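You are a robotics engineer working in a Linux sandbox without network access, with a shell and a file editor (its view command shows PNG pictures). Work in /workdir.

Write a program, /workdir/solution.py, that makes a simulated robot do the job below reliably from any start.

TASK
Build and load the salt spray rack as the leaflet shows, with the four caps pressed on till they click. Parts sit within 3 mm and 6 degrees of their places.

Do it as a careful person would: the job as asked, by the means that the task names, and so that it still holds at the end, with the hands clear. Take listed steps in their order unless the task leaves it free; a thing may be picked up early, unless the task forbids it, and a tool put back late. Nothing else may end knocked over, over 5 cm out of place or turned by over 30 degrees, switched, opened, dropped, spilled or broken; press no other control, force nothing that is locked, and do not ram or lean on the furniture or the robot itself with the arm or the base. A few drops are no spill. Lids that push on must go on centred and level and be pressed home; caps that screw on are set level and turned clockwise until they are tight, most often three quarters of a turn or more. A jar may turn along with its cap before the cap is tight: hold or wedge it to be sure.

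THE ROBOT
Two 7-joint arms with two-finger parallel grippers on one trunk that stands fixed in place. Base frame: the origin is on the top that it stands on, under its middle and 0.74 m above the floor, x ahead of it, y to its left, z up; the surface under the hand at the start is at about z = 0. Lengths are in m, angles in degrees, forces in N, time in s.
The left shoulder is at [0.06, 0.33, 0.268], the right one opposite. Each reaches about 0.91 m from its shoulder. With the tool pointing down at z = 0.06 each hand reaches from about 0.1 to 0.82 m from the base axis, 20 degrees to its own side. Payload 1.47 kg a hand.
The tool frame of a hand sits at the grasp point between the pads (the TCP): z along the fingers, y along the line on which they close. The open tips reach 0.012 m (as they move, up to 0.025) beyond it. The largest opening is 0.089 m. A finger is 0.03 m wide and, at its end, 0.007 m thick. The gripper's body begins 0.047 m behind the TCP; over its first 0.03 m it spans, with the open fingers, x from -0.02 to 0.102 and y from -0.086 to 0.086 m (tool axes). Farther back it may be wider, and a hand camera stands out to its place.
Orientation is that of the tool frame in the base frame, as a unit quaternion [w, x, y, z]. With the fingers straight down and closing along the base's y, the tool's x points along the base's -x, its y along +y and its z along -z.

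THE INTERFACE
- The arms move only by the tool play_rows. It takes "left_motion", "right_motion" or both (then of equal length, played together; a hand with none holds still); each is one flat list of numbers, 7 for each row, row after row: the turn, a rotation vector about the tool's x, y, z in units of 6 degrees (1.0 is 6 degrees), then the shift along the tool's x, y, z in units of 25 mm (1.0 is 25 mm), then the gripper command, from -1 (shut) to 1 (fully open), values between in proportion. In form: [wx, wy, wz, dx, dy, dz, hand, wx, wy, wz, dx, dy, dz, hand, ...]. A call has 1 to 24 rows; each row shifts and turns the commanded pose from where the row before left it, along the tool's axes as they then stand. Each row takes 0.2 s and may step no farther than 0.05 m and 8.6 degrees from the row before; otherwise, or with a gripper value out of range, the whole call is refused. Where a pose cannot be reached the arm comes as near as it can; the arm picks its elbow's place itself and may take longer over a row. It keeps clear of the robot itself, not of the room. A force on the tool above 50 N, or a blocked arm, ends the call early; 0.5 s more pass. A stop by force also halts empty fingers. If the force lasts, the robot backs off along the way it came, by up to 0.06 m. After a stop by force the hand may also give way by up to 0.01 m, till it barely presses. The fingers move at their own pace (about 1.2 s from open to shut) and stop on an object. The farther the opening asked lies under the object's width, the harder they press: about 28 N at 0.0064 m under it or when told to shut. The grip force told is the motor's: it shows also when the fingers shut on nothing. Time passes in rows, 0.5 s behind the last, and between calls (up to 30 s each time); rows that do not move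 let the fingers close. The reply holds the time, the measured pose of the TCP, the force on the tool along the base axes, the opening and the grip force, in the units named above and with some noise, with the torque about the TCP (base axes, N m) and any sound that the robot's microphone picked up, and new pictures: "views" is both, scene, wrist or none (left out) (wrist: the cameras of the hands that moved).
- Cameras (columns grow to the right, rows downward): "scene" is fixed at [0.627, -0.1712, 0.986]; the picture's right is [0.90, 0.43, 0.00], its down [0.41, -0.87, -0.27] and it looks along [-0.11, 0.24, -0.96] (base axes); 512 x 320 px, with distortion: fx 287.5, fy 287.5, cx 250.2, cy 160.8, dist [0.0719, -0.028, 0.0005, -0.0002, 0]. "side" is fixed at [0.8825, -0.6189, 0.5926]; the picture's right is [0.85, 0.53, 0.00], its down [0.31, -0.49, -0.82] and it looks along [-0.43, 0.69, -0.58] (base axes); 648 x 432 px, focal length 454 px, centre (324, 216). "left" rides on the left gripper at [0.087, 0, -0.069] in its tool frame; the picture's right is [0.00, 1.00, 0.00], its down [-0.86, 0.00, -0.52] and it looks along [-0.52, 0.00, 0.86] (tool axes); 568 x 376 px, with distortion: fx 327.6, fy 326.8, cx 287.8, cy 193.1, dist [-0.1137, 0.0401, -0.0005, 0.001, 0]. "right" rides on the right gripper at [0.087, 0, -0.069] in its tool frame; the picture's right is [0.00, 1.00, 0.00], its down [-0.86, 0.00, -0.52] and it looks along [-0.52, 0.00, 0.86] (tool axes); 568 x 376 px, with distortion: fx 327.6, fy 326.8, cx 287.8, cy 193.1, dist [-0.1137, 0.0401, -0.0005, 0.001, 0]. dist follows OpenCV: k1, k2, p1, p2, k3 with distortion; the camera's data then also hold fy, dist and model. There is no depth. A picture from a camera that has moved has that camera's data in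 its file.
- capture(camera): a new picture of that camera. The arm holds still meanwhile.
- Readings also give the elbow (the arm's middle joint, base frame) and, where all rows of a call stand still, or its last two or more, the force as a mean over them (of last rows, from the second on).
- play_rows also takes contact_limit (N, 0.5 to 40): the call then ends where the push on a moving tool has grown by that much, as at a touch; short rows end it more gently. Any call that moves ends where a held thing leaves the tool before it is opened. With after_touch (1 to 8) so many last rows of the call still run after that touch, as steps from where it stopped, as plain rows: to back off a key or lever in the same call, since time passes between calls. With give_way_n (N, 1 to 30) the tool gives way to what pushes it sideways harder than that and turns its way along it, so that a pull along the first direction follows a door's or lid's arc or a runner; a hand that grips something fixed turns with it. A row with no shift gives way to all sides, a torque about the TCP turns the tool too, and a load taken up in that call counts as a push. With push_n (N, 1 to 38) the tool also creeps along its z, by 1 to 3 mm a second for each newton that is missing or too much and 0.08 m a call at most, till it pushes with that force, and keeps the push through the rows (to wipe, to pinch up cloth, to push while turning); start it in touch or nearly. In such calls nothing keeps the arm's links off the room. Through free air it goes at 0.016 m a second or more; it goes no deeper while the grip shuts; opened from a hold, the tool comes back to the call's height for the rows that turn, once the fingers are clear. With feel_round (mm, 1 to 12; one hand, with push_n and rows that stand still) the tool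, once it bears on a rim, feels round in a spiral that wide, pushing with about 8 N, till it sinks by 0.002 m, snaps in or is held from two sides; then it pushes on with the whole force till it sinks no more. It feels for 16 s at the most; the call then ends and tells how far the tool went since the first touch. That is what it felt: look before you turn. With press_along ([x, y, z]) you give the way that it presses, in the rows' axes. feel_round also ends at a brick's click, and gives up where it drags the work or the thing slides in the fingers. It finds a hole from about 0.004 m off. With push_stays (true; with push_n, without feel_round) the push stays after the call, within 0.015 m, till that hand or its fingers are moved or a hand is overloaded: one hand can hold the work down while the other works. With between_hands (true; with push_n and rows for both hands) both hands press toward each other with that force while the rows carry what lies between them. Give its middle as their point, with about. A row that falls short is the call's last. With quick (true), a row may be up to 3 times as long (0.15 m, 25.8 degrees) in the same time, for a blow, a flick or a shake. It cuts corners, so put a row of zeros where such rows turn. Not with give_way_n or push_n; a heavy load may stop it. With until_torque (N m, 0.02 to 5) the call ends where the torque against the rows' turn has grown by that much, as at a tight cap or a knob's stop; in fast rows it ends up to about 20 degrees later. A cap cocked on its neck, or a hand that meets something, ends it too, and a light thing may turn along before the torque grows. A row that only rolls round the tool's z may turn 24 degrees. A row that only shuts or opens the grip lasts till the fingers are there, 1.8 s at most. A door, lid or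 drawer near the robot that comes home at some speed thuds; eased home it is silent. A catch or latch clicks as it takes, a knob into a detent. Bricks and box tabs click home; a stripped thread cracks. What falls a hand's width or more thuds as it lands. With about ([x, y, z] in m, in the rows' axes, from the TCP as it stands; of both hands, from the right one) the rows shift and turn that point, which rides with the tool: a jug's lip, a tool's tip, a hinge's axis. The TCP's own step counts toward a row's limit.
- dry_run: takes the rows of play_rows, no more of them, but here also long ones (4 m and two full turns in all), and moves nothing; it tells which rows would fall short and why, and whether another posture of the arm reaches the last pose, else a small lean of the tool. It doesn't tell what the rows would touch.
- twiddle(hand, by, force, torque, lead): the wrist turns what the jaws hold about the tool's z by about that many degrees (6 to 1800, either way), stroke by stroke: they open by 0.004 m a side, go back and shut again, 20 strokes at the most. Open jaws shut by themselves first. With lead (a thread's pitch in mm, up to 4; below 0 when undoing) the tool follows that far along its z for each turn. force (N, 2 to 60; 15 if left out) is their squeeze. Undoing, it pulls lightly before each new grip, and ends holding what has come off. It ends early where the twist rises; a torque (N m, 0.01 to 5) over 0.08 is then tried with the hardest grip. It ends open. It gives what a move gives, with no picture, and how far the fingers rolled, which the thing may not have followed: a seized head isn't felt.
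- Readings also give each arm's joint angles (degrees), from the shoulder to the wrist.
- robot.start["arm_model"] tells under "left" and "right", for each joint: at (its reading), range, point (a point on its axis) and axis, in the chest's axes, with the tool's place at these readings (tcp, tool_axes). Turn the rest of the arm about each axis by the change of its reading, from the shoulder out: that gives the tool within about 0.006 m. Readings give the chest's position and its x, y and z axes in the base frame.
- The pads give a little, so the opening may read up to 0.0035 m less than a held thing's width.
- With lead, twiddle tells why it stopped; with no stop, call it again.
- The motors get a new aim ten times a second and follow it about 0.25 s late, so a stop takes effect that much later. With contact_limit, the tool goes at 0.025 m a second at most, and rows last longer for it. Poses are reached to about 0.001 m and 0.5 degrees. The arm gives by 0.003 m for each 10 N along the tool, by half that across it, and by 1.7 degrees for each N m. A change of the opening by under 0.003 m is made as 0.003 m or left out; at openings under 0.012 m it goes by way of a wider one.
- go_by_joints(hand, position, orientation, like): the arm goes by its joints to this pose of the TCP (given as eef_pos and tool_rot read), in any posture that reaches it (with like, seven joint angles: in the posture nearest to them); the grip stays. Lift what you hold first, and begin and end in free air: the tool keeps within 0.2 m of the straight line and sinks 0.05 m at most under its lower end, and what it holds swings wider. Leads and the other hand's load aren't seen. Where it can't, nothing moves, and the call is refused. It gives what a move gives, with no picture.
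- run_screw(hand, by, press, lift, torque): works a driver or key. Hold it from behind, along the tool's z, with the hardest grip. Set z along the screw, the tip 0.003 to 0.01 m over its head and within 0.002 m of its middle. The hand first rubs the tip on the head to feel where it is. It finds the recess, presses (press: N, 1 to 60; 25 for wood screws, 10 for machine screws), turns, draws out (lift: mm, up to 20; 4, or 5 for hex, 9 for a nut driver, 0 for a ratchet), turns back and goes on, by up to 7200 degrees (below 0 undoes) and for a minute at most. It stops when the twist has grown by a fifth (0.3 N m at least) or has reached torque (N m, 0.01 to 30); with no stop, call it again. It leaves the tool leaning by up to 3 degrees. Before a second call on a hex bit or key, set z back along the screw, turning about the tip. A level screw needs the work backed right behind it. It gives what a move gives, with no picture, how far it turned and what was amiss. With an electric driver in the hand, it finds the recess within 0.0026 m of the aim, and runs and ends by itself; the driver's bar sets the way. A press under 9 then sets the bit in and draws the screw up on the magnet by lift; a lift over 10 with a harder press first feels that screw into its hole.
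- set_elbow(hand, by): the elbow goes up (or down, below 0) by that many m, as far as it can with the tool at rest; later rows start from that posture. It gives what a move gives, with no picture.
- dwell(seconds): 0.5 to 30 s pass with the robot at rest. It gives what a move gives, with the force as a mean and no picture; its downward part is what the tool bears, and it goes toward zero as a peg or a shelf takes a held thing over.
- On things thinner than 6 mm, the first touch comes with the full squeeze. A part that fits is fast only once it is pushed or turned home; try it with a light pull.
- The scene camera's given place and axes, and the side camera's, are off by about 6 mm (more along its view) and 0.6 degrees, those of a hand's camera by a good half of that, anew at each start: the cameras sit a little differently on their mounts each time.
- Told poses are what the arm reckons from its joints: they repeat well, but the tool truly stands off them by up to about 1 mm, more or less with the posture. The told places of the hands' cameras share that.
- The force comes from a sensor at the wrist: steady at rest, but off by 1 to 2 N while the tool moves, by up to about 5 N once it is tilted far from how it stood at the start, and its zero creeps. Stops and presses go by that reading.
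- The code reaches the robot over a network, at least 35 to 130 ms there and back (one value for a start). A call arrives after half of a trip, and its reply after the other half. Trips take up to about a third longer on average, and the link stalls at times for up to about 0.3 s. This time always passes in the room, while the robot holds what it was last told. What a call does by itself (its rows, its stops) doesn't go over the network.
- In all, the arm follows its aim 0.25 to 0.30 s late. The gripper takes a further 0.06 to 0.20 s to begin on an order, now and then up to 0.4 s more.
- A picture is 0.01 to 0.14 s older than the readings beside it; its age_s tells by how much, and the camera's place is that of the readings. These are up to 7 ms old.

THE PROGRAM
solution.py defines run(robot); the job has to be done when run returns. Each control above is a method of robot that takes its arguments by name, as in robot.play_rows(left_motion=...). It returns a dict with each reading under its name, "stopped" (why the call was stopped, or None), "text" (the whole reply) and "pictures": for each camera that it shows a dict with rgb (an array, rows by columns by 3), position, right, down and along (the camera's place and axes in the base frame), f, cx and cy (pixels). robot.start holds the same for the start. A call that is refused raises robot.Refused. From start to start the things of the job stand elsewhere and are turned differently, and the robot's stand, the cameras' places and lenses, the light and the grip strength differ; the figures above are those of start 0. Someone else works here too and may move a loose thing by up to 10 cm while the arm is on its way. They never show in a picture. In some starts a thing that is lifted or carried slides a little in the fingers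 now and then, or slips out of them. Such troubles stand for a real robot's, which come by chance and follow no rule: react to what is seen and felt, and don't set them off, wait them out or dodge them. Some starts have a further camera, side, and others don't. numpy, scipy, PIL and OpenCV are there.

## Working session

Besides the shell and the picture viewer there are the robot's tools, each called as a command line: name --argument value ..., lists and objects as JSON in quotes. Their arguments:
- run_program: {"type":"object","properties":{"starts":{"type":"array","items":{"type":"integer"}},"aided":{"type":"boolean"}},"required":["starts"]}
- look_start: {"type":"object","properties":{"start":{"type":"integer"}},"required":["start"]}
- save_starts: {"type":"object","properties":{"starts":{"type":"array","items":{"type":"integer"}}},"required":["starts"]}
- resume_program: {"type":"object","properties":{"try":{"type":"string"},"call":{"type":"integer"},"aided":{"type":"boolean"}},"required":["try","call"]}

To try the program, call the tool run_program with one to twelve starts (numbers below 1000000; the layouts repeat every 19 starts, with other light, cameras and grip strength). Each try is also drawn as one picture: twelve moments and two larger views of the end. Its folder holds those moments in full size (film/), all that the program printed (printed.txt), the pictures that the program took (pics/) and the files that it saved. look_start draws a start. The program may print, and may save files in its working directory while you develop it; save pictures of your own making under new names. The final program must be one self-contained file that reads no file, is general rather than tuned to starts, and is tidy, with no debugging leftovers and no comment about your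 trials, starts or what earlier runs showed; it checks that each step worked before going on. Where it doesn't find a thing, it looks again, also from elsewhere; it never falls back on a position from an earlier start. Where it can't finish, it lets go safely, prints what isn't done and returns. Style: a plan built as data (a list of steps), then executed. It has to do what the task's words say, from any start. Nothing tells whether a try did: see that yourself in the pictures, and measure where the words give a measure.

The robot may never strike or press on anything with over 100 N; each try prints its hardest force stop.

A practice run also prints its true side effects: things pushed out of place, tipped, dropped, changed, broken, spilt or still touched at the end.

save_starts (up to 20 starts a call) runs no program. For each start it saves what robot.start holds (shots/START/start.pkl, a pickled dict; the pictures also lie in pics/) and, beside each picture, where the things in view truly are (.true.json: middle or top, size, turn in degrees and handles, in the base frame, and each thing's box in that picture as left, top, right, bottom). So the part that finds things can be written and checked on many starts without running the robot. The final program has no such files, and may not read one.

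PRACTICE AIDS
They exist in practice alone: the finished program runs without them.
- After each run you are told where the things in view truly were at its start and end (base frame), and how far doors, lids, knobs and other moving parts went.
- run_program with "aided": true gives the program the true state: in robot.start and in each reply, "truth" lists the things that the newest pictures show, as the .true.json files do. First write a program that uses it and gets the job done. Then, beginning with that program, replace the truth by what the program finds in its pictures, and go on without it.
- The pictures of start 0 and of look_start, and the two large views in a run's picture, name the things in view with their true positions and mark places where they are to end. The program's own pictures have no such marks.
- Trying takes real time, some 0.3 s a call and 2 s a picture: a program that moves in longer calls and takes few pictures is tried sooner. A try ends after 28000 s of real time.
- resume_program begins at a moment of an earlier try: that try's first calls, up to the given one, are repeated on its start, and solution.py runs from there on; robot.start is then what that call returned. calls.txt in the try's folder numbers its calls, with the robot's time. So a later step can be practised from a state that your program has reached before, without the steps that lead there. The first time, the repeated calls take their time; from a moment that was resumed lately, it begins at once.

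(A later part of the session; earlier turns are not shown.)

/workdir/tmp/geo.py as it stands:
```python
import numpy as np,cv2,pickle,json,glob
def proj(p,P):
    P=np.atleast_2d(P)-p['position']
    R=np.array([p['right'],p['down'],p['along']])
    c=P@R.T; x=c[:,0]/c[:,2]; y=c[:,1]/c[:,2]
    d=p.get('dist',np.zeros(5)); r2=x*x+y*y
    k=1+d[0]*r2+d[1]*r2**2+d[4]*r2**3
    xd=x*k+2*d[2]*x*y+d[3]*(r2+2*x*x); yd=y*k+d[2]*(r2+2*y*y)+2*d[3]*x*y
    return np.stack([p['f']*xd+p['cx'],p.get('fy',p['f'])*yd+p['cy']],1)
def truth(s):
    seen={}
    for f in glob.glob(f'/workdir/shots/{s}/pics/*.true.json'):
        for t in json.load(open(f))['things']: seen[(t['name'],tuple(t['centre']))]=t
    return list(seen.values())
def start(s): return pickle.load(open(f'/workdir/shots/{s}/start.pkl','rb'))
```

View /workdir/tmp/v.png

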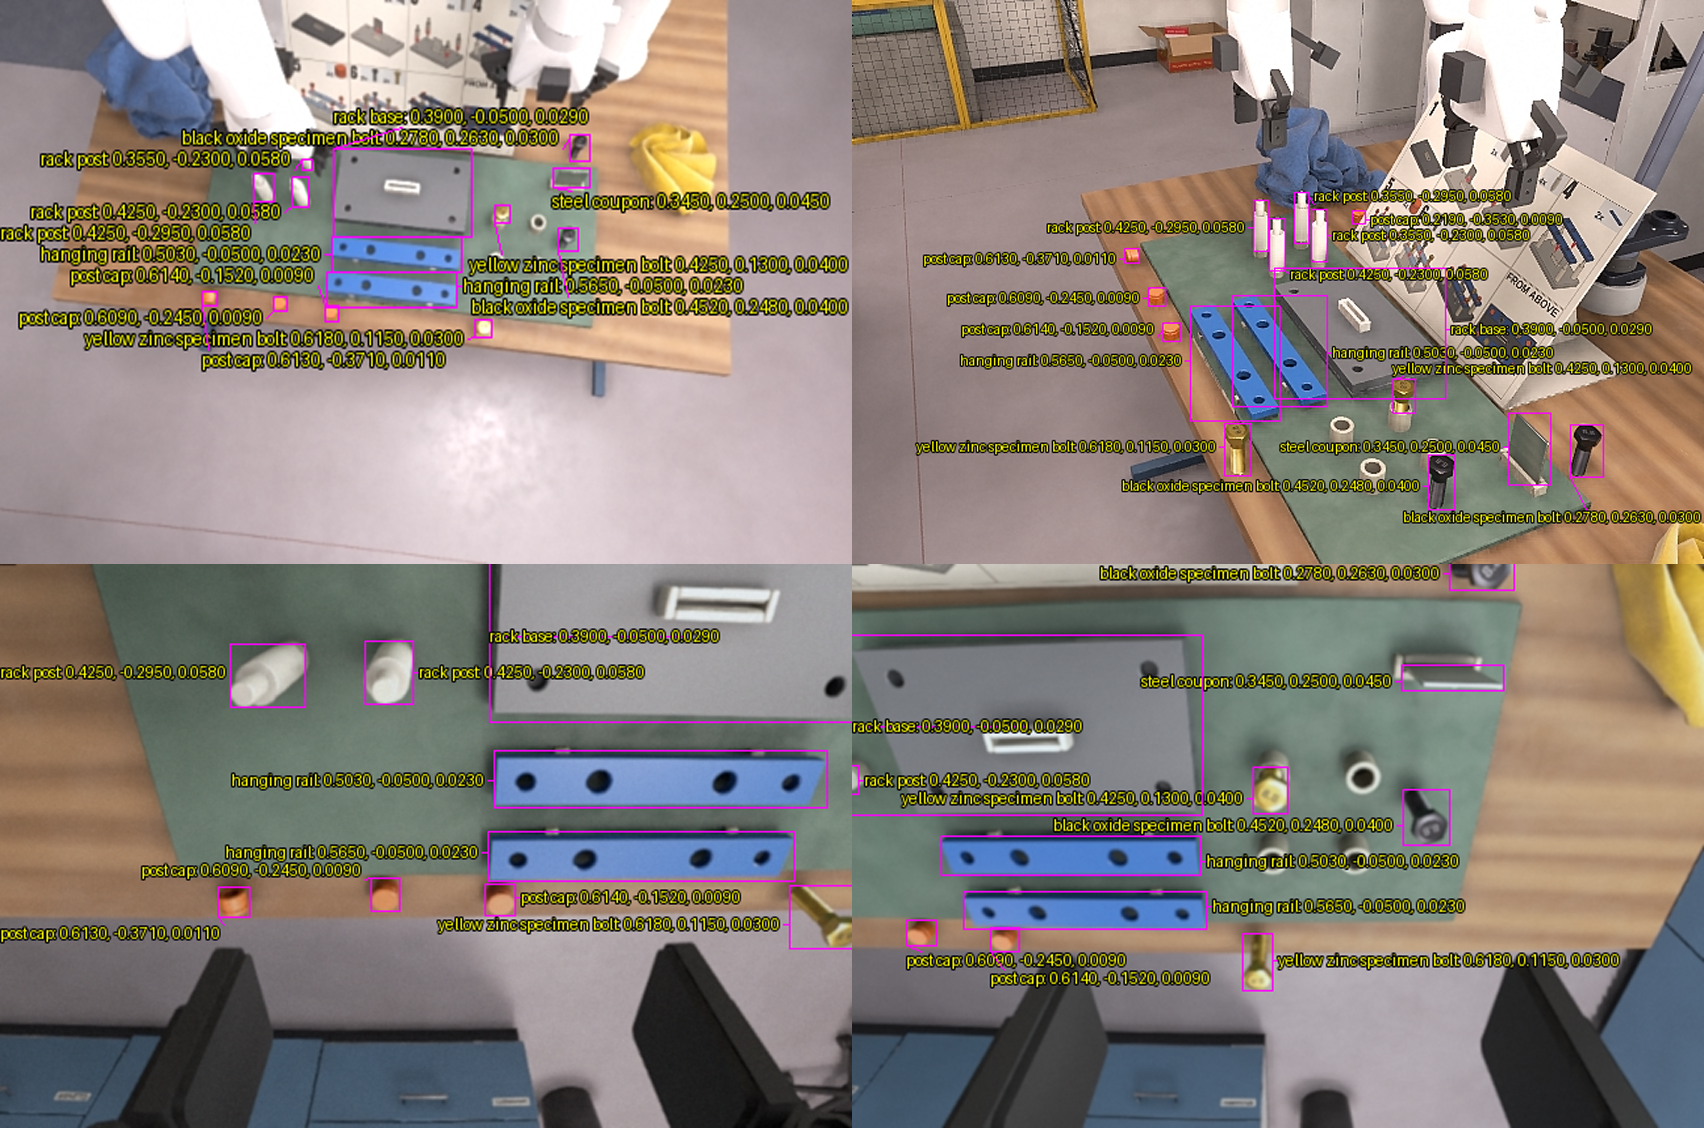

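```bash
cd /workdir; python3 -c "
import sys; sys.path.insert(0,'tmp')
from geo import *
for t in truth(3): print(t['name'],t['size'],t['foot_top_z'],[k for k in t if k not in ('name','size','foot_top_z','centre','yaw','tilt','box')])
" | sort -u
cat > tmp/lib0.py <<'E'
import numpy as np, time
from scipy.spatial.transform import Rotation as Rot
def Rq(q): return Rot.from_quat([q[1],q[2],q[3],q[0]]).as_matrix()
DOWN=np.diag([-1.,1,-1])
def orient(yaw=0,tilt=0,roll=0):
    return Rot.from_euler('z',yaw,degrees=True).as_matrix()@DOWN@Rot.from_euler('y',tilt,degrees=True).as_matrix()@Rot.from_euler('x',roll,degrees=True).as_matrix()
class B:
    def __init__(s,robot): s.r=robot; s.last=robot.start; s.g={'left':1,'right':1}
    def pose(s,h): return np.array(s.last[h+'_eef_pos']),Rq(s.last[h+'_tool_rot'])
    def move(s,h,p,R=None,g=None,step=.04,views='none',**kw):
        p0,R0=s.pose(h); R=R0 if R is None else R; p=np.array(p,float)
        if g is not None: s.g[h]=g
        w=Rot.from_matrix(R0.T@R).as_rotvec()
        n=int(max(1,np.ceil(np.linalg.norm(p-p0)/step),np.ceil(np.degrees(np.linalg.norm(w))/8)))
        rows=[]
        for i in range(n):
            Ri=R0@Rot.from_rotvec(w*i/n).as_matrix()
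            rows+=[*(np.degrees(w/n)/6),*(Ri.T@(p-p0)/n/.025),s.g[h]]
        rows=[float(x) for x in rows]
        for k in range(0,len(rows),168):
            s.last=s.r.play_rows(**{h+'_motion':rows[k:k+168]},views=views if k+168>=len(rows) else 'none',**kw)
        q,Q=s.pose(h)
        print(h,'t',s.last['t'],'err mm',np.round((q-p)*1e3,1),'deg',np.round(np.degrees(Rot.from_matrix(R.T@Q).as_rotvec()),2),'F',s.last[h+'_ft_force'],'J',s.last[h+'_joint angles'],s.last['stopped'])
        return s.last
    def grip(s,h,g):
        s.g[h]=g
        s.last=s.r.play_rows(**{h+'_motion':[0,0,0,0,0,0,float(g)]},views='none')
        print('grip',g,s.last['t'],s.last[h+'_opening'],s.last[h+'_grasp_force'],s.last[h+'_eef_pos'])
    def look(s,h,at,d,yaw=0,tilt=0):
        R=orient(yaw,tilt); c=np.array(at)-d*(R@np.array([-.517,0,.856]))
        p=c-R@np.array([.087,0,-.069])
        p0,R0=s.pose(h)
        s.move(h,p,R); s.move(h,p,R); return s.r.capture(camera=h)
E
cat tmp/lib0.py > solution.py; cat >> solution.py <<'E'
def run(robot):
    b=B(robot)
    t0=time.time()
    b.move('left',[.42,.35,.33])
    r=b.look('right',[.44,0,.03],.33)
    print(r['text']); print(list(r))
    b.look('right',[.58,0,.03],.25)
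    b.look('right',[.44,0,.03],.23)
    b.look('right',[.44,-.21,.05],.28,0,0)
    b.look('right',[.44,-.21,.05],.28,-45,0)
    b.look('right',[.44,-.21,.05],.25,-90,0)
    b.look('right',[.44,-.21,.05],.25,-135,0)
    b.look('right',[.44,-.21,.05],.25,-180,0)
    b.look('right',[.44,0,.03],.25,-180,0)
    b.look('right',[.44,0,.03],.25,-90,0)
    b.look('right',[.44,0,.03],.25,-90,31)
    b.look('right',[.44,0,.03],.2,-90,-20)
    b.look('right',[.44,-.21,.05],.25,-90,-25)
    for g in (.5,0,-.5,-.8,-1,1):
        b.grip('right',g); robot.capture(camera='right')
    b.move('right',[.42,-.35,.33],orient(-60))
    b.look('left',[.40,.3,.05],.22,0,0)
    b.look('left',[.40,.3,.05],.22,90,0)
    b.look('left',[.40,.3,.05],.22,170,0)
    b.look('left',[.50,.21,.03],.22,90,0)
    print(robot.dry_run(left_motion=[0,0,0,0,20,0,1]))
    robot.capture(camera='scene');robot.capture(camera='side')
    print(time.time()-t0)
E
```

```text
black oxide specimen bolt [0.024, 0.028, 0.06] [0.0, 0.06] []
black oxide specimen bolt [0.024, 0.028, 0.06] [0.01, 0.07] []
hanging rail [0.23, 0.034, 0.01] [0.018, 0.028] []
post cap [0.022, 0.022, 0.017] [-0.001, 0.022] []
post cap [0.022, 0.022, 0.017] [0.0, 0.017] []
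rack base [0.24, 0.13, 0.038] [0.01, 0.048] []
rack post [0.022, 0.022, 0.096] [0.01, 0.106] []
steel coupon [0.05, 0.003, 0.07] [0.01, 0.08] []
yellow zinc specimen bolt [0.024, 0.028, 0.06] [0.0, 0.06] []
yellow zinc specimen bolt [0.024, 0.028, 0.06] [0.01, 0.07] []
```

run_program --starts '[0]' --aided true

```text
start 0: the program ran to its end; ended at 62 s after 68 calls; force stops 0; side effects: none; picture: runs/003_start0/film.png
truly, at the start (base frame, m): steel coupon middle [0.395, 0.3, 0.045], turned 90.0 degrees; rack post middle [0.405, -0.18, 0.058], turned 90.0 degrees; rack post middle [0.405, -0.245, 0.058], turned 90.0 degrees; rack post middle [0.475, -0.18, 0.058], turned 90.0 degrees; rack post middle [0.475, -0.245, 0.058], turned 90.0 degrees; hanging rail middle [0.553, 0.0, 0.023], turned 90.0 degrees; yellow zinc specimen bolt middle [0.421, 0.175, 0.04], turned 109.0 degrees; black oxide specimen bolt middle [0.656, 0.204, 0.03], turned -18.0 degrees; hanging rail middle [0.615, 0.0, 0.023], turned 90.0 degrees; yellow zinc specimen bolt middle [0.335, 0.24, 0.03], turned -120.0 degrees; black oxide specimen bolt middle [0.535, 0.302, 0.04], turned 54.0 degrees; post cap middle [0.675, -0.273, 0.009], turned 25.0 degrees; post cap middle [0.627, -0.214, 0.019], turned 8.0 degrees; post cap middle [0.431, -0.318, 0.019], turned 105.0 degrees; post cap middle [0.504, -0.306, 0.019], turned 44.0 degrees; salt spray rack leaflet middle [0.241, -0.044, 0.133], turned 89.0 degrees
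truly, at the end (base frame, m): steel coupon middle [0.395, 0.3, 0.045], turned 90.0 degrees; rack post middle [0.405, -0.18, 0.058], turned 90.0 degrees; rack post middle [0.405, -0.245, 0.058], turned 90.0 degrees; rack post middle [0.475, -0.18, 0.058], turned 90.0 degrees; rack post middle [0.475, -0.245, 0.058], turned 90.0 degrees; hanging rail middle [0.553, 0.0, 0.023], turned 90.0 degrees; yellow zinc specimen bolt middle [0.421, 0.175, 0.04], turned 109.0 degrees; black oxide specimen bolt middle [0.656, 0.204, 0.03], turned -18.0 degrees; hanging rail middle [0.615, 0.0, 0.023], turned 90.0 degrees; yellow zinc specimen bolt middle [0.335, 0.24, 0.03], turned -120.0 degrees; black oxide specimen bolt middle [0.535, 0.302, 0.04], turned 54.0 degrees; post cap middle [0.675, -0.273, 0.009], turned 25.0 degrees; post cap middle [0.627, -0.214, 0.019], turned 8.0 degrees; post cap middle [0.431, -0.318, 0.019], turned 105.0 degrees; post cap middle [0.504, -0.306, 0.019], turned 44.0 degrees; rack base middle [0.44, 0.0, 0.029], turned 90.0 degrees
-0.08  0.08 -0.32] F [-0.8, 0.7, 0.0] J [15.0, 4.4, 3.4, 125.3, -0.2, 50.3, -71.2] None
{'stopped': None, 'text': 'every row is in reach', 'every row is in reach': '', 'truth': [{'name': 'steel coupon', 'centre': [0.395, 0.3, 0.045], 'size': [0.05, 0.003, 0.07], 'yaw': 90.0, 'tilt': 0, 'foot_top_z': [0.01, 0.08]}, {'name': 'rack post', 'centre': [0.405, -0.18, 0.058], 'size': [0.022, 0.022, 0.096], 'yaw': 90.0, 'tilt': 0, 'foot_top_z': [0.01, 0.106]}, {'name': 'rack post', 'centre': [0.405, -0.245, 0.058], 'size': [0.022, 0.022, 0.096], 'yaw': 90.0, 'tilt': 0, 'foot_top_z': [0.01, 0.106]}, {'name': 'rack post', 'centre': [0.475, -0.18, 0.058], 'size': [0.022, 0.022, 0.096], 'yaw': 90.0, 'tilt': 0, 'foot_top_z': [0.01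, 0.106]}, {'name': 'rack post', 'centre': [0.475, -0.245, 0.058], 'size': [0.022, 0.022, 0.096], 'yaw': 90.0, 'tilt': 0, 'foot_top_z': [0.01, 0.106]}, {'name': 'hanging rail', 'centre': [0.553, 0.0, 0.023], 'size': [0.23, 0.034, 0.01], 'yaw': 90.0, 'tilt': 0, 'foot_top_z': [0.018, 0.028]}, {'name': 'yellow zinc specimen bolt', 'centre': [0.421, 0.175, 0.04], 'size': [0.024, 0.028, 0.06], 'yaw': 109.0, 'tilt': 0, 'foot_top_z': [0.01, 0.07]}, {'name': 'black oxide specimen bolt', 'centre': [0.656, 0.204, 0.03], 'size': [0.024, 0.028, 0.06], 'yaw': -18.0, 'tilt': 0, 'foot_top_z': [0.0, 0.06]}, {'name': 'hanging rail', 'centre': [0.615, 0.0, 0.023], 'size': [0.23, 0.034, 0.01], 'yaw': 90.0, 'tilt': 0, 'foot_top_z': [0.018, 0.028]}, {'name': 'yellow zinc specimen bolt', 'centre': [0.335, 0.24, 0.03], 'size': [0.024, 0.028, 0.06], 'yaw': -120.0, 'tilt': 0, 'foot_top_z': [0.0, 0.06]}, {'name': 'black oxide specimen bolt', 'centre': [0.535, 0.302, 0.04], 'size': [0.024, 0.028, 0.06], 'yaw': 54.0, 'tilt': 0, 'foot_top_z': [0.01, 0.07]}, {'name': 'post cap', 'centre': [0.675, -0.273, 0.009], 'size': [0.022, 0.022, 0.017], 'yaw': 25.0, 'tilt': 0, 'foot_top_z': [0.0, 0.017]}, {'name': 'post cap', 'centre': [0.627, -0.214, 0.019], 'size': [0.022, 0.022, 0.017], 'yaw': 8.0, 'tilt': 0, 'foot_top_z': [0.01, 0.027]}, {'name': 'post cap', 'centre': [0.431, -0.318, 0.019], 'size': [0.022, 0.022, 0.017], 'yaw': 105.0, 'tilt': 0, 'foot_top_z': [0.01, 0.027]}, {'name': 'post cap', 'centre': [0.504, -0.306, 0.019], 'size': [0.022, 0.022, 0.017], 'yaw': 44.0, 'tilt': 0, 'foot_top_z': [0.01, 0.027]}, {'name': 'rack base', 'centre': [0.44, 0.0, 0.029], 'size': [0.24, 0.13, 0.038], 'yaw': 90.0, 'tilt': 0, 'foot_top_z': [0.01, 0.048]}], 'pictures': {}}
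85.82596182823181
```

```bash
cd /workdir; cut -c1-200 runs/003_start0/printed.txt | grep -v '^{' | head -90; ls runs/003_start0 runs/003_start0/pics | tr '\n' ' '; head -8 runs/003_start0/calls.txt | cut -c1-200
```

```text
left t 1.2 err mm [0.1 0.3 0.4] deg [0.11 0.11 0.  ] F [-0.4, 0.2, -0.3] J [31.1, -26.4, -27.1, 122.3, -11.7, 81.8, -171.8] None
right t 2.8 err mm [0.2 0.9 0. ] deg [ 0.23 -0.11  0.  ] F [0.1, 0.0, 0.1] J [91.1, -7.0, -41.1, 120.1, -5.3, 65.4, -127.6] None
right t 3.6 err mm [-0.1 -0.8  0.3] deg [-0.46  0.23 -0.11] F [0.3, -0.1, 0.3] J [90.9, -7.8, -41.2, 120.7, -5.2, 65.0, -127.9] None
taken
['stopped', 'text', 'taken', 'truth', 'pictures']
right t 5.3 err mm [ 0.5 -0.5  0.3] deg [ 0.23 -0.11  0.34] F [0.0, -0.2, 0.3] J [70.4, 30.9, -44.7, 93.5, 23.2, 65.3, -159.8] None
right t 6.1 err mm [-0.4  0.2  0.4] deg [ 0.11 -0.23 -0.23] F [0.2, -0.3, -0.1] J [70.5, 30.7, -44.6, 93.8, 23.0, 65.0, -160.0] None
right t 7.8 err mm [-0.6 -0.5 -0.3] deg [-0.34  0.34 -0.11] F [0.4, -0.1, 0.2] J [91.1, 9.8, -49.4, 121.2, 9.8, 52.8, -144.0] None
right t 8.6 err mm [0.9 0.4 0.8] deg [0.23 0.11 0.46] F [0.1, -0.2, 0.0] J [91.1, 10.2, -49.4, 120.6, 9.5, 53.3, -143.2] None
right t 10.5 err mm [ 0.5 -0.1 -0.7] deg [-0.34 -0.34 -0.23] F [0.2, 0.0, 0.2] J [73.5, -36.3, -46.1, 140.6, -27.2, 68.4, -136.1] None
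right t 11.3 err mm [ 0.7 -0.1  0. ] deg [ 0.46  0.11 -0.34] F [0.6, 0.1, -0.2] J [73.8, -35.4, -45.9, 139.9, -26.8, 69.1, -136.1] None
right t 13.2 err mm [-0.4  0.1  0. ] deg [-0.02  0.26  0.28] F [-0.1, -0.2, -0.2] J [68.5, -23.0, -39.2, 135.7, -15.8, 63.5, -95.9] None
right t 14.0 err mm [-0.7 -0.  -0.2] deg [ 0.06 -0.15  0.18] F [0.0, -0.5, 0.0] J [68.4, -23.0, -38.9, 135.7, -16.2, 63.6, -95.6] None
right t 15.9 err mm [ 0.9 -0.3 -0.4] deg [ 0.    0.   -0.16] F [0.1, -0.3, -0.1] J [62.0, -10.6, -37.5, 131.7, -7.6, 57.0, -61.0] None
right t 16.7 err mm [-0.8  0.4  0.8] deg [-0.    0.16  0.16] F [0.2, 0.1, -0.1] J [61.9, -11.0, -37.2, 131.9, -7.9, 57.1, -60.3] None
right t 18.6 err mm [1.2 0.2 0.3] deg [ 0.02  0.26 -0.03] F [-0.5, 0.1, -0.3] J [56.1, -5.0, -35.3, 127.2, -3.4, 56.8, -22.4] None
right t 19.5 err mm [-0.9  0.2 -0.1] deg [-0.21 -0.09 -0.18] F [-0.4, -0.5, 0.1] J [56.1, -5.2, -35.1, 127.4, -3.8, 57.0, -22.0] None
right t 21.4 err mm [ 0.1 -0.8  0. ] deg [ 0.   -0.11  0.23] F [0.0, 0.0, -0.4] J [50.4, -4.4, -34.0, 126.7, -2.9, 57.0, 18.3] None
right t 22.2 err mm [-0.4  0.5 -0.1] deg [0. 0. 0.] F [-0.2, -0.1, -0.1] J [50.4, -4.4, -33.9, 126.8, -3.0, 57.0, 18.3] None
right t 24.1 err mm [ 0.   0.8 -0.2] deg [-0.23 -0.    0.  ] F [0.0, -0.1, -0.1] J [63.2, 17.3, -27.8, 106.2, 9.2, 58.9, 31.7] None
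right t 24.9 err mm [ 0.4 -0.8 -0.6] deg [0. 0. 0.] F [0.1, -0.4, -0.1] J [63.1, 17.1, -27.8, 106.4, 9.3, 58.7, 31.5] None
right t 28.0 err mm [-1.  -0.4  0.1] deg [ 0.24  0.08 -0.32] F [0.2, -0.2, -0.1] J [58.5, 14.9, -15.4, 107.7, 4.9, 58.0, -49.3] None
right t 28.8 err mm [-0.1  0.   0. ] deg [-0.24  0.41  0.32] F [-0.1, -0.1, -0.5] J [58.6, 14.8, -15.5, 108.0, 4.8, 57.4, -48.6] None
right t 30.3 err mm [0.2 0.5 0.8] deg [ 0.3  -0.08 -0.17] F [-0.1, -0.8, -0.5] J [47.3, -2.1, -18.3, 134.1, 42.8, 40.5, -92.7] None
right t 31.1 err mm [ 0.4 -0.6 -0.5] deg [-0.36  0.02  0.07] F [-0.4, -1.0, -0.3] J [47.4, -2.3, -18.2, 134.7, 43.3, 39.4, -92.9] None
right t 33.2 err mm [-0.7  0.2  0.4] deg [-0.19 -0.2  -0.13] F [0.7, 0.3, 0.2] J [63.5, 32.2, -16.5, 91.3, -4.9, 72.8, -39.7] None
right t 34.0 err mm [ 0.4  0.1 -0.5] deg [-0.01 -0.03 -0.08] F [0.8, 0.5, 0.4] J [63.4, 32.3, -16.4, 91.2, -4.8, 72.8, -39.9] None
right t 35.7 err mm [-0.3 -0.5  0.1] deg [ 0.16  0.35 -0.04] F [1.6, 0.5, 0.9] J [59.2, 10.7, -21.0, 115.6, -16.2, 70.9, -44.5] None
right t 36.5 err mm [-0.4 -0.2 -0.2] deg [ 0.08 -0.24 -0.02] F [0.7, 0.3, 0.3] J [59.3, 11.0, -20.9, 115.4, -16.5, 71.3, -44.0] None
grip 0.5 37.8 0.0669 0.0 [0.4397, -0.1107, 0.1634]
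grip 0 39.3 0.0448 0.1 [0.4397, -0.1106, 0.1634]
grip -0.5 40.6 0.0221 0.0 [0.4397, -0.1106, 0.1633]
grip -0.8 41.9 0.008 0.0 [0.4397, -0.1106, 0.1633]
grip -1 43.2 0.0 22.7 [0.4397, -0.1107, 0.1633]
grip 1 45.3 0.0888 0.0 [0.4397, -0.1107, 0.1632]
right t 47.6 err mm [-0.8  0.1  1.1] deg [-0.06 -0.1   0.1 ] F [0.1, -0.4, 0.0] J [52.5, -33.9, -41.3, 121.7, -21.7, 85.4, -101.7] None
left t 49.2 err mm [ 0.1 -0.1 -0.2] deg [-0.11  0.    0.  ] F [-0.1, 0.2, 0.3] J [31.1, -29.1, -24.7, 152.0, -14.4, 55.7, -162.6] None
left t 50.0 err mm [0.  0.  0.2] deg [0. 0. 0.] F [-0.5, 0.2, 0.2] J [31.1, -29.2, -24.7, 152.0, -14.3, 55.7, -162.6] None
left t 53.1 err mm [0.1 0.2 0.4] deg [ 0.    0.   -0.08] F [-0.4, 0.4, 0.1] J [18.0, -20.3, -8.3, 147.1, -3.6, 53.1, -77.4] None
left t 54.1 err mm [-0.2  0.1 -0.5] deg [ 0.  0. -0.] F [-0.4, -0.1, 0.0] J [18.1, -20.2, -8.4, 147.3, -3.6, 52.9, -77.6] None
left t 57.0 err mm [ 0.2 -0.3  0.2] deg [-0.34  0.03 -0.13] F [-0.4, 0.1, 0.3] J [5.4, -15.2, -0.1, 142.9, 0.3, 52.3, -4.8] None
left t 57.8 err mm [-0.8  0.7 -0.5] deg [ 0.47  0.07 -0.02] F [0.0, 0.1, 0.0] J [5.3, -15.4, 0.2, 143.3, -0.4, 52.0, -4.2] None
left t 60.7 err mm [ 0.  -0.8  0.3] deg [-0.16  0.    0.4 ] F [-0.5, 0.2, 0.0] J [15.1, 4.6, 3.5, 125.1, -0.2, 50.4, -71.7] None
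left t 61.5 err mm [-0.5  0.1  0.3] deg [-0.08  0.08 -0.32] F [-0.8, 0.7, 0.0] J [15.0, 4.4, 3.4, 125.3, -0.2, 50.3, -71.2] None
85.82596182823181
runs/003_start0: calls.txt film film.png pics printed.txt solution.py  runs/003_start0/pics: 000_left.json 000_left.png 000_right.json 000_right.png 000_scene.json 000_scene.png 000_side.json 000_side.png 004_right.json 004_right.png 008_right.json 008_right.png 011_right.json 011_right.png 015_right.json 015_right.png 018_right.json 018_right.png 022_right.json 022_right.png 025_right.json 025_right.png 029_right.json 029_right.png 032_right.json 032_right.png 036_right.json 036_right.png 039_right.json 039_right.png 043_right.json 043_right.png 046_right.json 046_right.png 048_right.json 048_right.png 051_right.json 051_right.png 053_right.json 053_right.png 055_right.json 055_right.png 057_right.json 057_right.png 060_right.json 060_right.png 064_left.json 064_left.png 068_left.json 068_left.png 071_left.json 071_left.png 075_left.json 075_left.png 077_scene.json 077_scene.png 078_side.json 078_side.png 1 1.2 s play_rows
2 2.8 s play_rows
3 3.6 s play_rows
4 3.7 s capture
5 5.3 s play_rows
6 6.1 s play_rows
7 6.2 s capture
8 7.8 s play_rows
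```

```bash
cd /workdir; cat > tmp/mont.py <<'E'
import sys,cv2,numpy as np,glob
# usage: mont.py dir cols scale names...
d,cols,sc=sys.argv[1],int(sys.argv[2]),float(sys.argv[3])
ims=[]
for n in sys.argv[4:]:
    for f in sorted(glob.glob(f'{d}/{n}*.png')+glob.glob(f'{d}/{n}*.jpg')):
        im=cv2.imread(f); im=cv2.resize(im,(int(568*sc),int(376*sc)),interpolation=cv2.INTER_CUBIC if sc>=1 else cv2.INTER_AREA)
        cv2.putText(im,f.split('/')[-1][:-4],(3,14),0,.5,(0,0,255),1); ims.append(im)
while len(ims)%cols: ims.append(ims[0]*0)
cv2.imwrite('/workdir/tmp/v.png',np.vstack([np.hstack(ims[i:i+cols]) for i in range(0,len(ims),cols)]))
E
python3 tmp/mont.py runs/003_start0/pics 3 1 004 008 011 015 022 029 032 036 039 043 046 057
```

```text
(no output)
```

View /workdir/tmp/v.png

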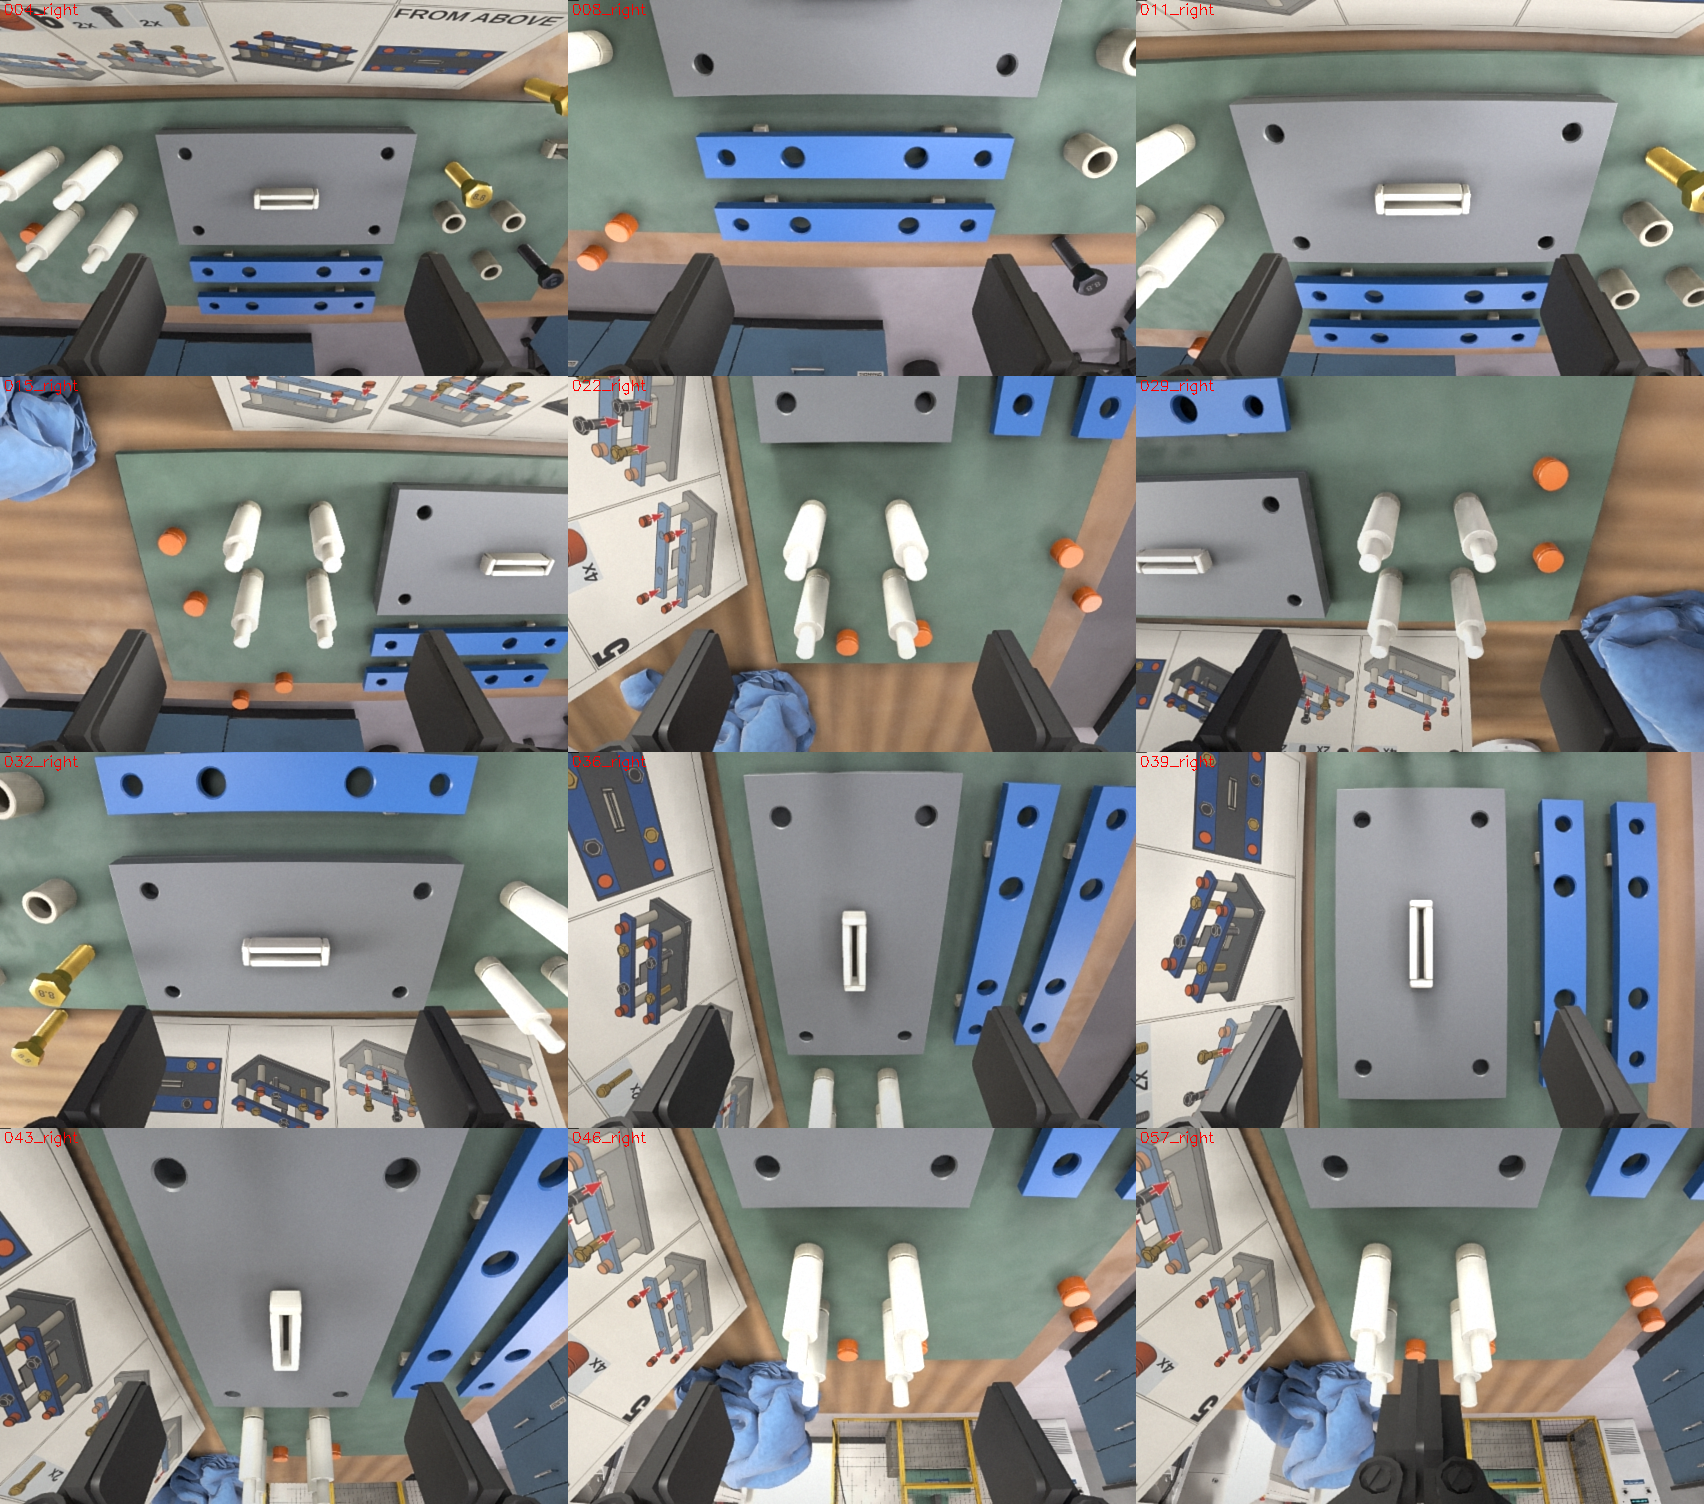

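```bash
cd /workdir; python3 tmp/mont.py runs/003_start0/pics 3 1 064 068 071 075 078 051
```

```text
(no output)
```

View /workdir/tmp/v.png

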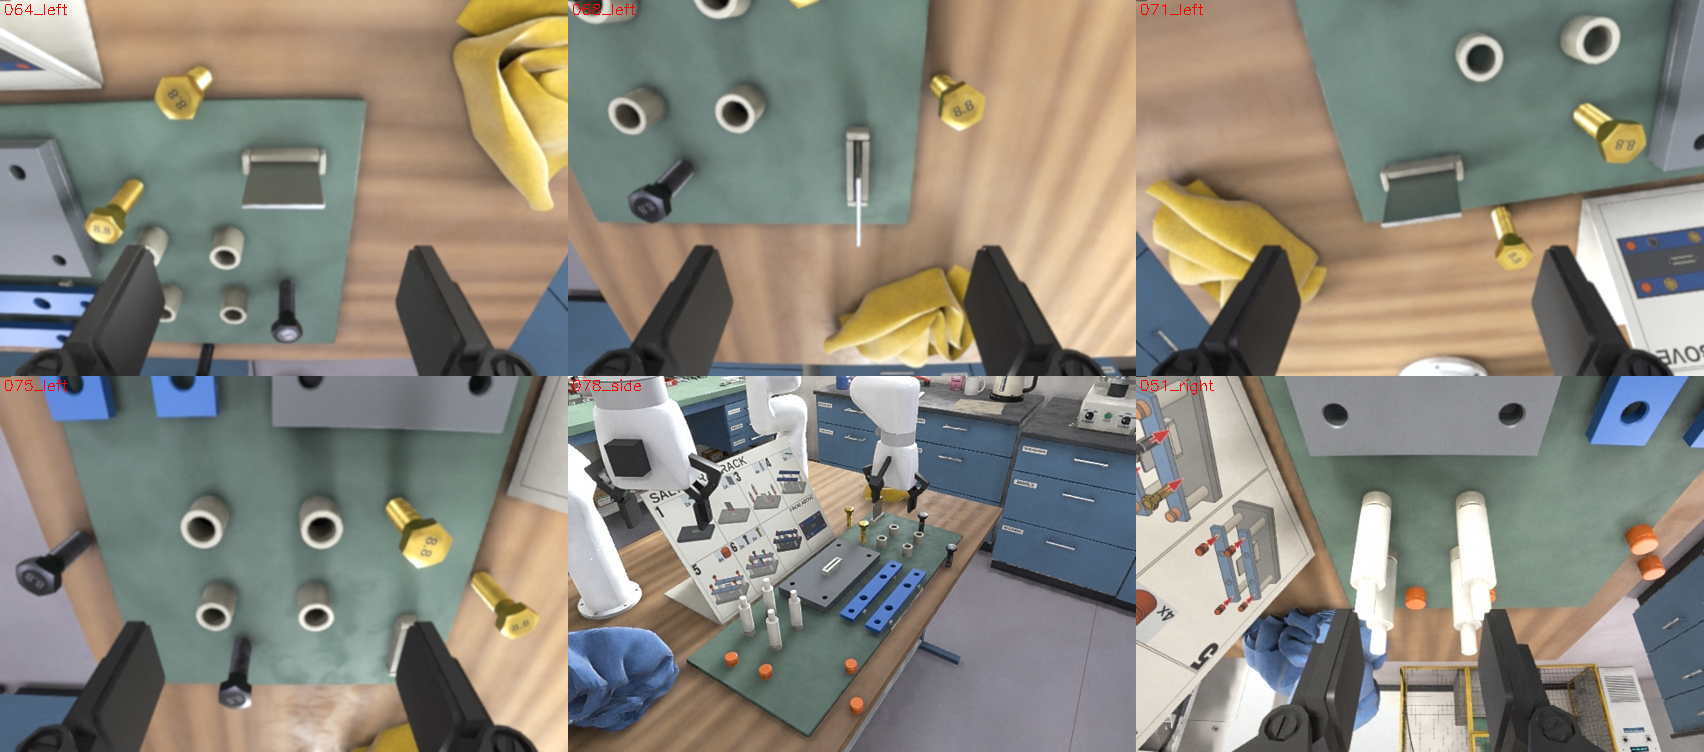

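```bash
cd /workdir; cat >> tmp/geo.py <<'E'
from scipy.spatial.transform import Rotation as Rot
def load(f):
    p={k:(np.array(v) if isinstance(v,list) else v) for k,v in json.load(open(f[:-4]+'.json')).items()}
    p['rgb']=cv2.imread(f)[:,:,::-1].copy(); return p
def corr(p,e):
    R=np.array([p['right'],p['down'],p['along']]).T
    q=dict(p); q['position']=p['position']+R@e[3:6]; R=R@Rot.from_rotvec(e[:3]).as_matrix()
    q['right'],q['down'],q['along']=R.T
    if len(e)>6: q['f']=p['f']*(1+e[6]); q['fy']=p['fy']*(1+e[6])
    return q
def ortho(p,c,w,h,res,u=(0,1,0),v=(1,0,0)):
    a,b=np.meshgrid(np.arange(-w/2,w/2+1e-9,res),np.arange(-h/2,h/2+1e-9,res))
    P=np.array(c)+a[...,None]*np.array(u)+b[...,None]*np.array(v)
    q=proj(p,P.reshape(-1,3)).reshape(*a.shape,2).astype('f4')
    return cv2.remap(p['rgb'],q[...,0],q[...,1],cv2.INTER_CUBIC)
E
cat > tmp/ba.py <<'E'
import sys; sys.path.insert(0,'tmp')
from geo import *
from scipy.optimize import least_squares
from scipy.ndimage import map_coordinates,gaussian_filter
D='runs/003_start0/pics/'
V=[load(D+f'{n:03d}_right.png') for n in (4,8,11,15,22,29,32,36,39,43,46)]
H=[[.44+a,b,.03] for a in(-.045,.045) for b in(-.1,.1)]+[[x,b,.028] for x in(.553,.615) for b in(-.1,-.048,.048,.1)]
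H=np.array(H); rad=np.array([.0065]*4+[.0065,.009,.009,.0065]*2)
def hole(p,c,r):
    res=.00025; im=ortho(p,c,.04,.04,res).astype('f4').mean(2)
    px=proj(p,c)[0]
    if not(15<px[0]<553 and 15<px[1]<361): return None
    g=gaussian_filter(im,2); n=im.shape[0]//2
    k=np.zeros((81,81),'f4'); yy,xx=np.mgrid[-40:41,-40:41]; rr=np.hypot(xx,yy)*res
    k[rr<r]=-1/(rr<r).sum(); ring=(rr>r)&(rr<r+.003); k[ring]=1/ring.sum()
    s=cv2.filter2D(g,-1,k); s[:40]=s[-40:]=0; s[:,:40]=s[:,-40:]=0
    iy,ix=np.unravel_index(s.argmax(),s.shape); cx,cy=float(ix),float(iy)
    if s.max()<30: return None
    th=np.linspace(0,2*np.pi,60,endpoint=False); t=np.arange(r-.002,r+.002,.00005)/res
    for it in range(2):
        pr=map_coordinates(g,[cy+np.sin(th)[:,None]*t,cx+np.cos(th)[:,None]*t],order=1)
        R=t[np.gradient(pr,axis=1).argmax(1)]
        A=np.c_[np.cos(th),np.sin(th),th*0+1]
        o=least_squares(lambda z:A@z-R,[0,0,r/res],loss='cauchy',f_scale=1)
        cx+=o.x[0]; cy+=o.x[1]
    if np.median(abs(o.fun))>1.2: return None
    return proj(p,np.array(c)+[(cy-n)*res,(cx-n)*res,0])[0],o.x[2]*res
e=np.zeros(7)
for it in range(3):
    obs=[]
    for i,p in enumerate(V):
        for j in range(12):
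            m=hole(corr(p,e),H[j],rad[j])
            if m: obs.append((i,j,*m))
    for usef in (1,0):
        def f(z):
            HH=z[7:].reshape(12,3); ee=z[:7].copy(); ee[6]*=usef; C=[corr(p,ee) for p in V]
            return np.concatenate([proj(C[i],HH[j])[0]-m for i,j,m,r in obs]+[(HH[4:,2]-.028)*1e3,[z[6]*1e-3]])
        o=least_squares(f,np.r_[e,H.ravel()],loss='soft_l1',f_scale=.3,x_scale=1e-3)
        print(len(obs),np.round(np.degrees(o.x[:3]),2),np.round(o.x[3:7]*1e3,2),np.sqrt(np.mean(o.fun**2)))
    e=o.x[:7].copy(); e[6]=0; H=o.x[7:].reshape(12,3)
for j in range(12): print(np.round(H[j]*1e3,2),np.round(np.mean([r for i,jj,m,r in obs if jj==j])*2e3,2))
r=o.fun[:2*len(obs)].reshape(-1,2)
for i in range(len(V)):
    k=[n for n,ob in enumerate(obs) if ob[0]==i]; print(i,len(k),np.round(r[k].mean(0),2),np.round(r[k].std(0),2))
np.save('tmp/e0r.npy',e)
E
python3 tmp/ba.py
```

```text
92 [-0.07 -0.04  0.03] [ 0.92  1.11  1.8  -4.76] 0.3407087831059765
92 [-0.12 -0.01  0.03] [0.78 0.79 0.85 0.  ] 0.3575436416700635
93 [-0.06 -0.05  0.03] [ 0.94  1.14  1.78 -4.66] 0.33774643714139796
93 [-0.11 -0.01  0.03] [ 0.8   0.82  0.86 -0.  ] 0.35408544821741245
93 [-0.06 -0.05  0.03] [ 0.94  1.13  1.78 -4.68] 0.3398105631884799
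93 [-0.11 -0.01  0.03] [ 0.8   0.81  0.86 -0.  ] 0.3560640453966188
[395.04 -95.29  33.34] 12.29
[395.1  94.6  32.8] 12.45
[484.97 -95.4   33.18] 12.26
[485.11  94.54  32.57] 12.46
[552.81 -95.49  27.18] 12.76
[552.92 -45.57  27.  ] 17.04
[552.93  44.38  27.28] 17.5
[552.88  94.27  26.99] 12.79
[614.34 -95.49  27.61] 12.92
[614.23 -45.43  27.82] 17.24
[614.61  44.21  27.22] 16.97
[614.65  94.14  27.22] 12.61
0 12 [ 0.3  -0.04] [0.07 0.15]
1 10 [-0.03  0.05] [0.15 0.14]
2 12 [-0.12  0.05] [0.09 0.2 ]
3 8 [0.04 0.06] [0.12 0.1 ]
4 4 [0.27 0.04] [0.12 0.02]
5 4 [-0.45 -0.27] [0.2  0.17]
6 8 [0.09 0.09] [0.2  0.15]
7 12 [-0.25  0.25] [0.39 0.27]
8 11 [ 0.37 -0.38] [0.13 0.19]
9 9 [-0.51 -0.13] [0.62 0.2 ]
10 3 [-0.39  0.12] [0.18 0.09]
```

```bash
cd /workdir; cat > tmp/o.py <<'E'
import sys; sys.path.insert(0,'tmp')
from geo import *
D='runs/003_start0/pics/'; e=np.load('tmp/e0r.npy')
def grid(im,res,z0=None):
    im=im[:,:,::-1].copy(); h,w=im.shape[:2]; s=int(round(.005/res))
    for k in range(-20,21):
        c=(0,0,255) if k%2==0 else (255,0,0)
        y=h//2+k*s; x=w//2+k*s
        cv2.line(im,(0,y),(14 if k%2==0 else 7,y),c,1); cv2.line(im,(x,0),(x,14 if k%2==0 else 7),c,1)
        for m in range(-20,21,2):
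            if k%2==0: cv2.circle(im,(x,h//2+m*s),1,(0,0,255),-1)
    return im
out=[]
p=corr(load(D+'046_right.png'),e)
def side(p,c,w,h):
    d=np.array(c)-p['position']; u=np.array([d[1],-d[0],0]); u/=np.linalg.norm(u)
    return grid(ortho(p,c,w,h,.0002,u,(0,0,-1)),.0002)
out.append(side(p,[.475,-.18,.06],.05,.13))
out.append(side(p,[.627,-.214,.02],.05,.13))
p=corr(load(D+'043_right.png'),e)
out.append(side(p,[.44,0,.04],.05,.13))
p=corr(load(D+'039_right.png'),e)
out.append(grid(ortho(p,[.44,0,.048],.05,.13,.0002,(1,0,0),(0,-1,0)),.0002))
p=corr(load(D+'032_right.png'),e)
out.append(side(p,[.421,.175,.04],.05,.13))
p=corr(load(D+'008_right.png'),e)
out.append(side(p,[.656,.204,.04],.05,.13))
cv2.imwrite('tmp/v.png',np.hstack(out))
E
python3 tmp/o.py
```

```text
(no output)
```

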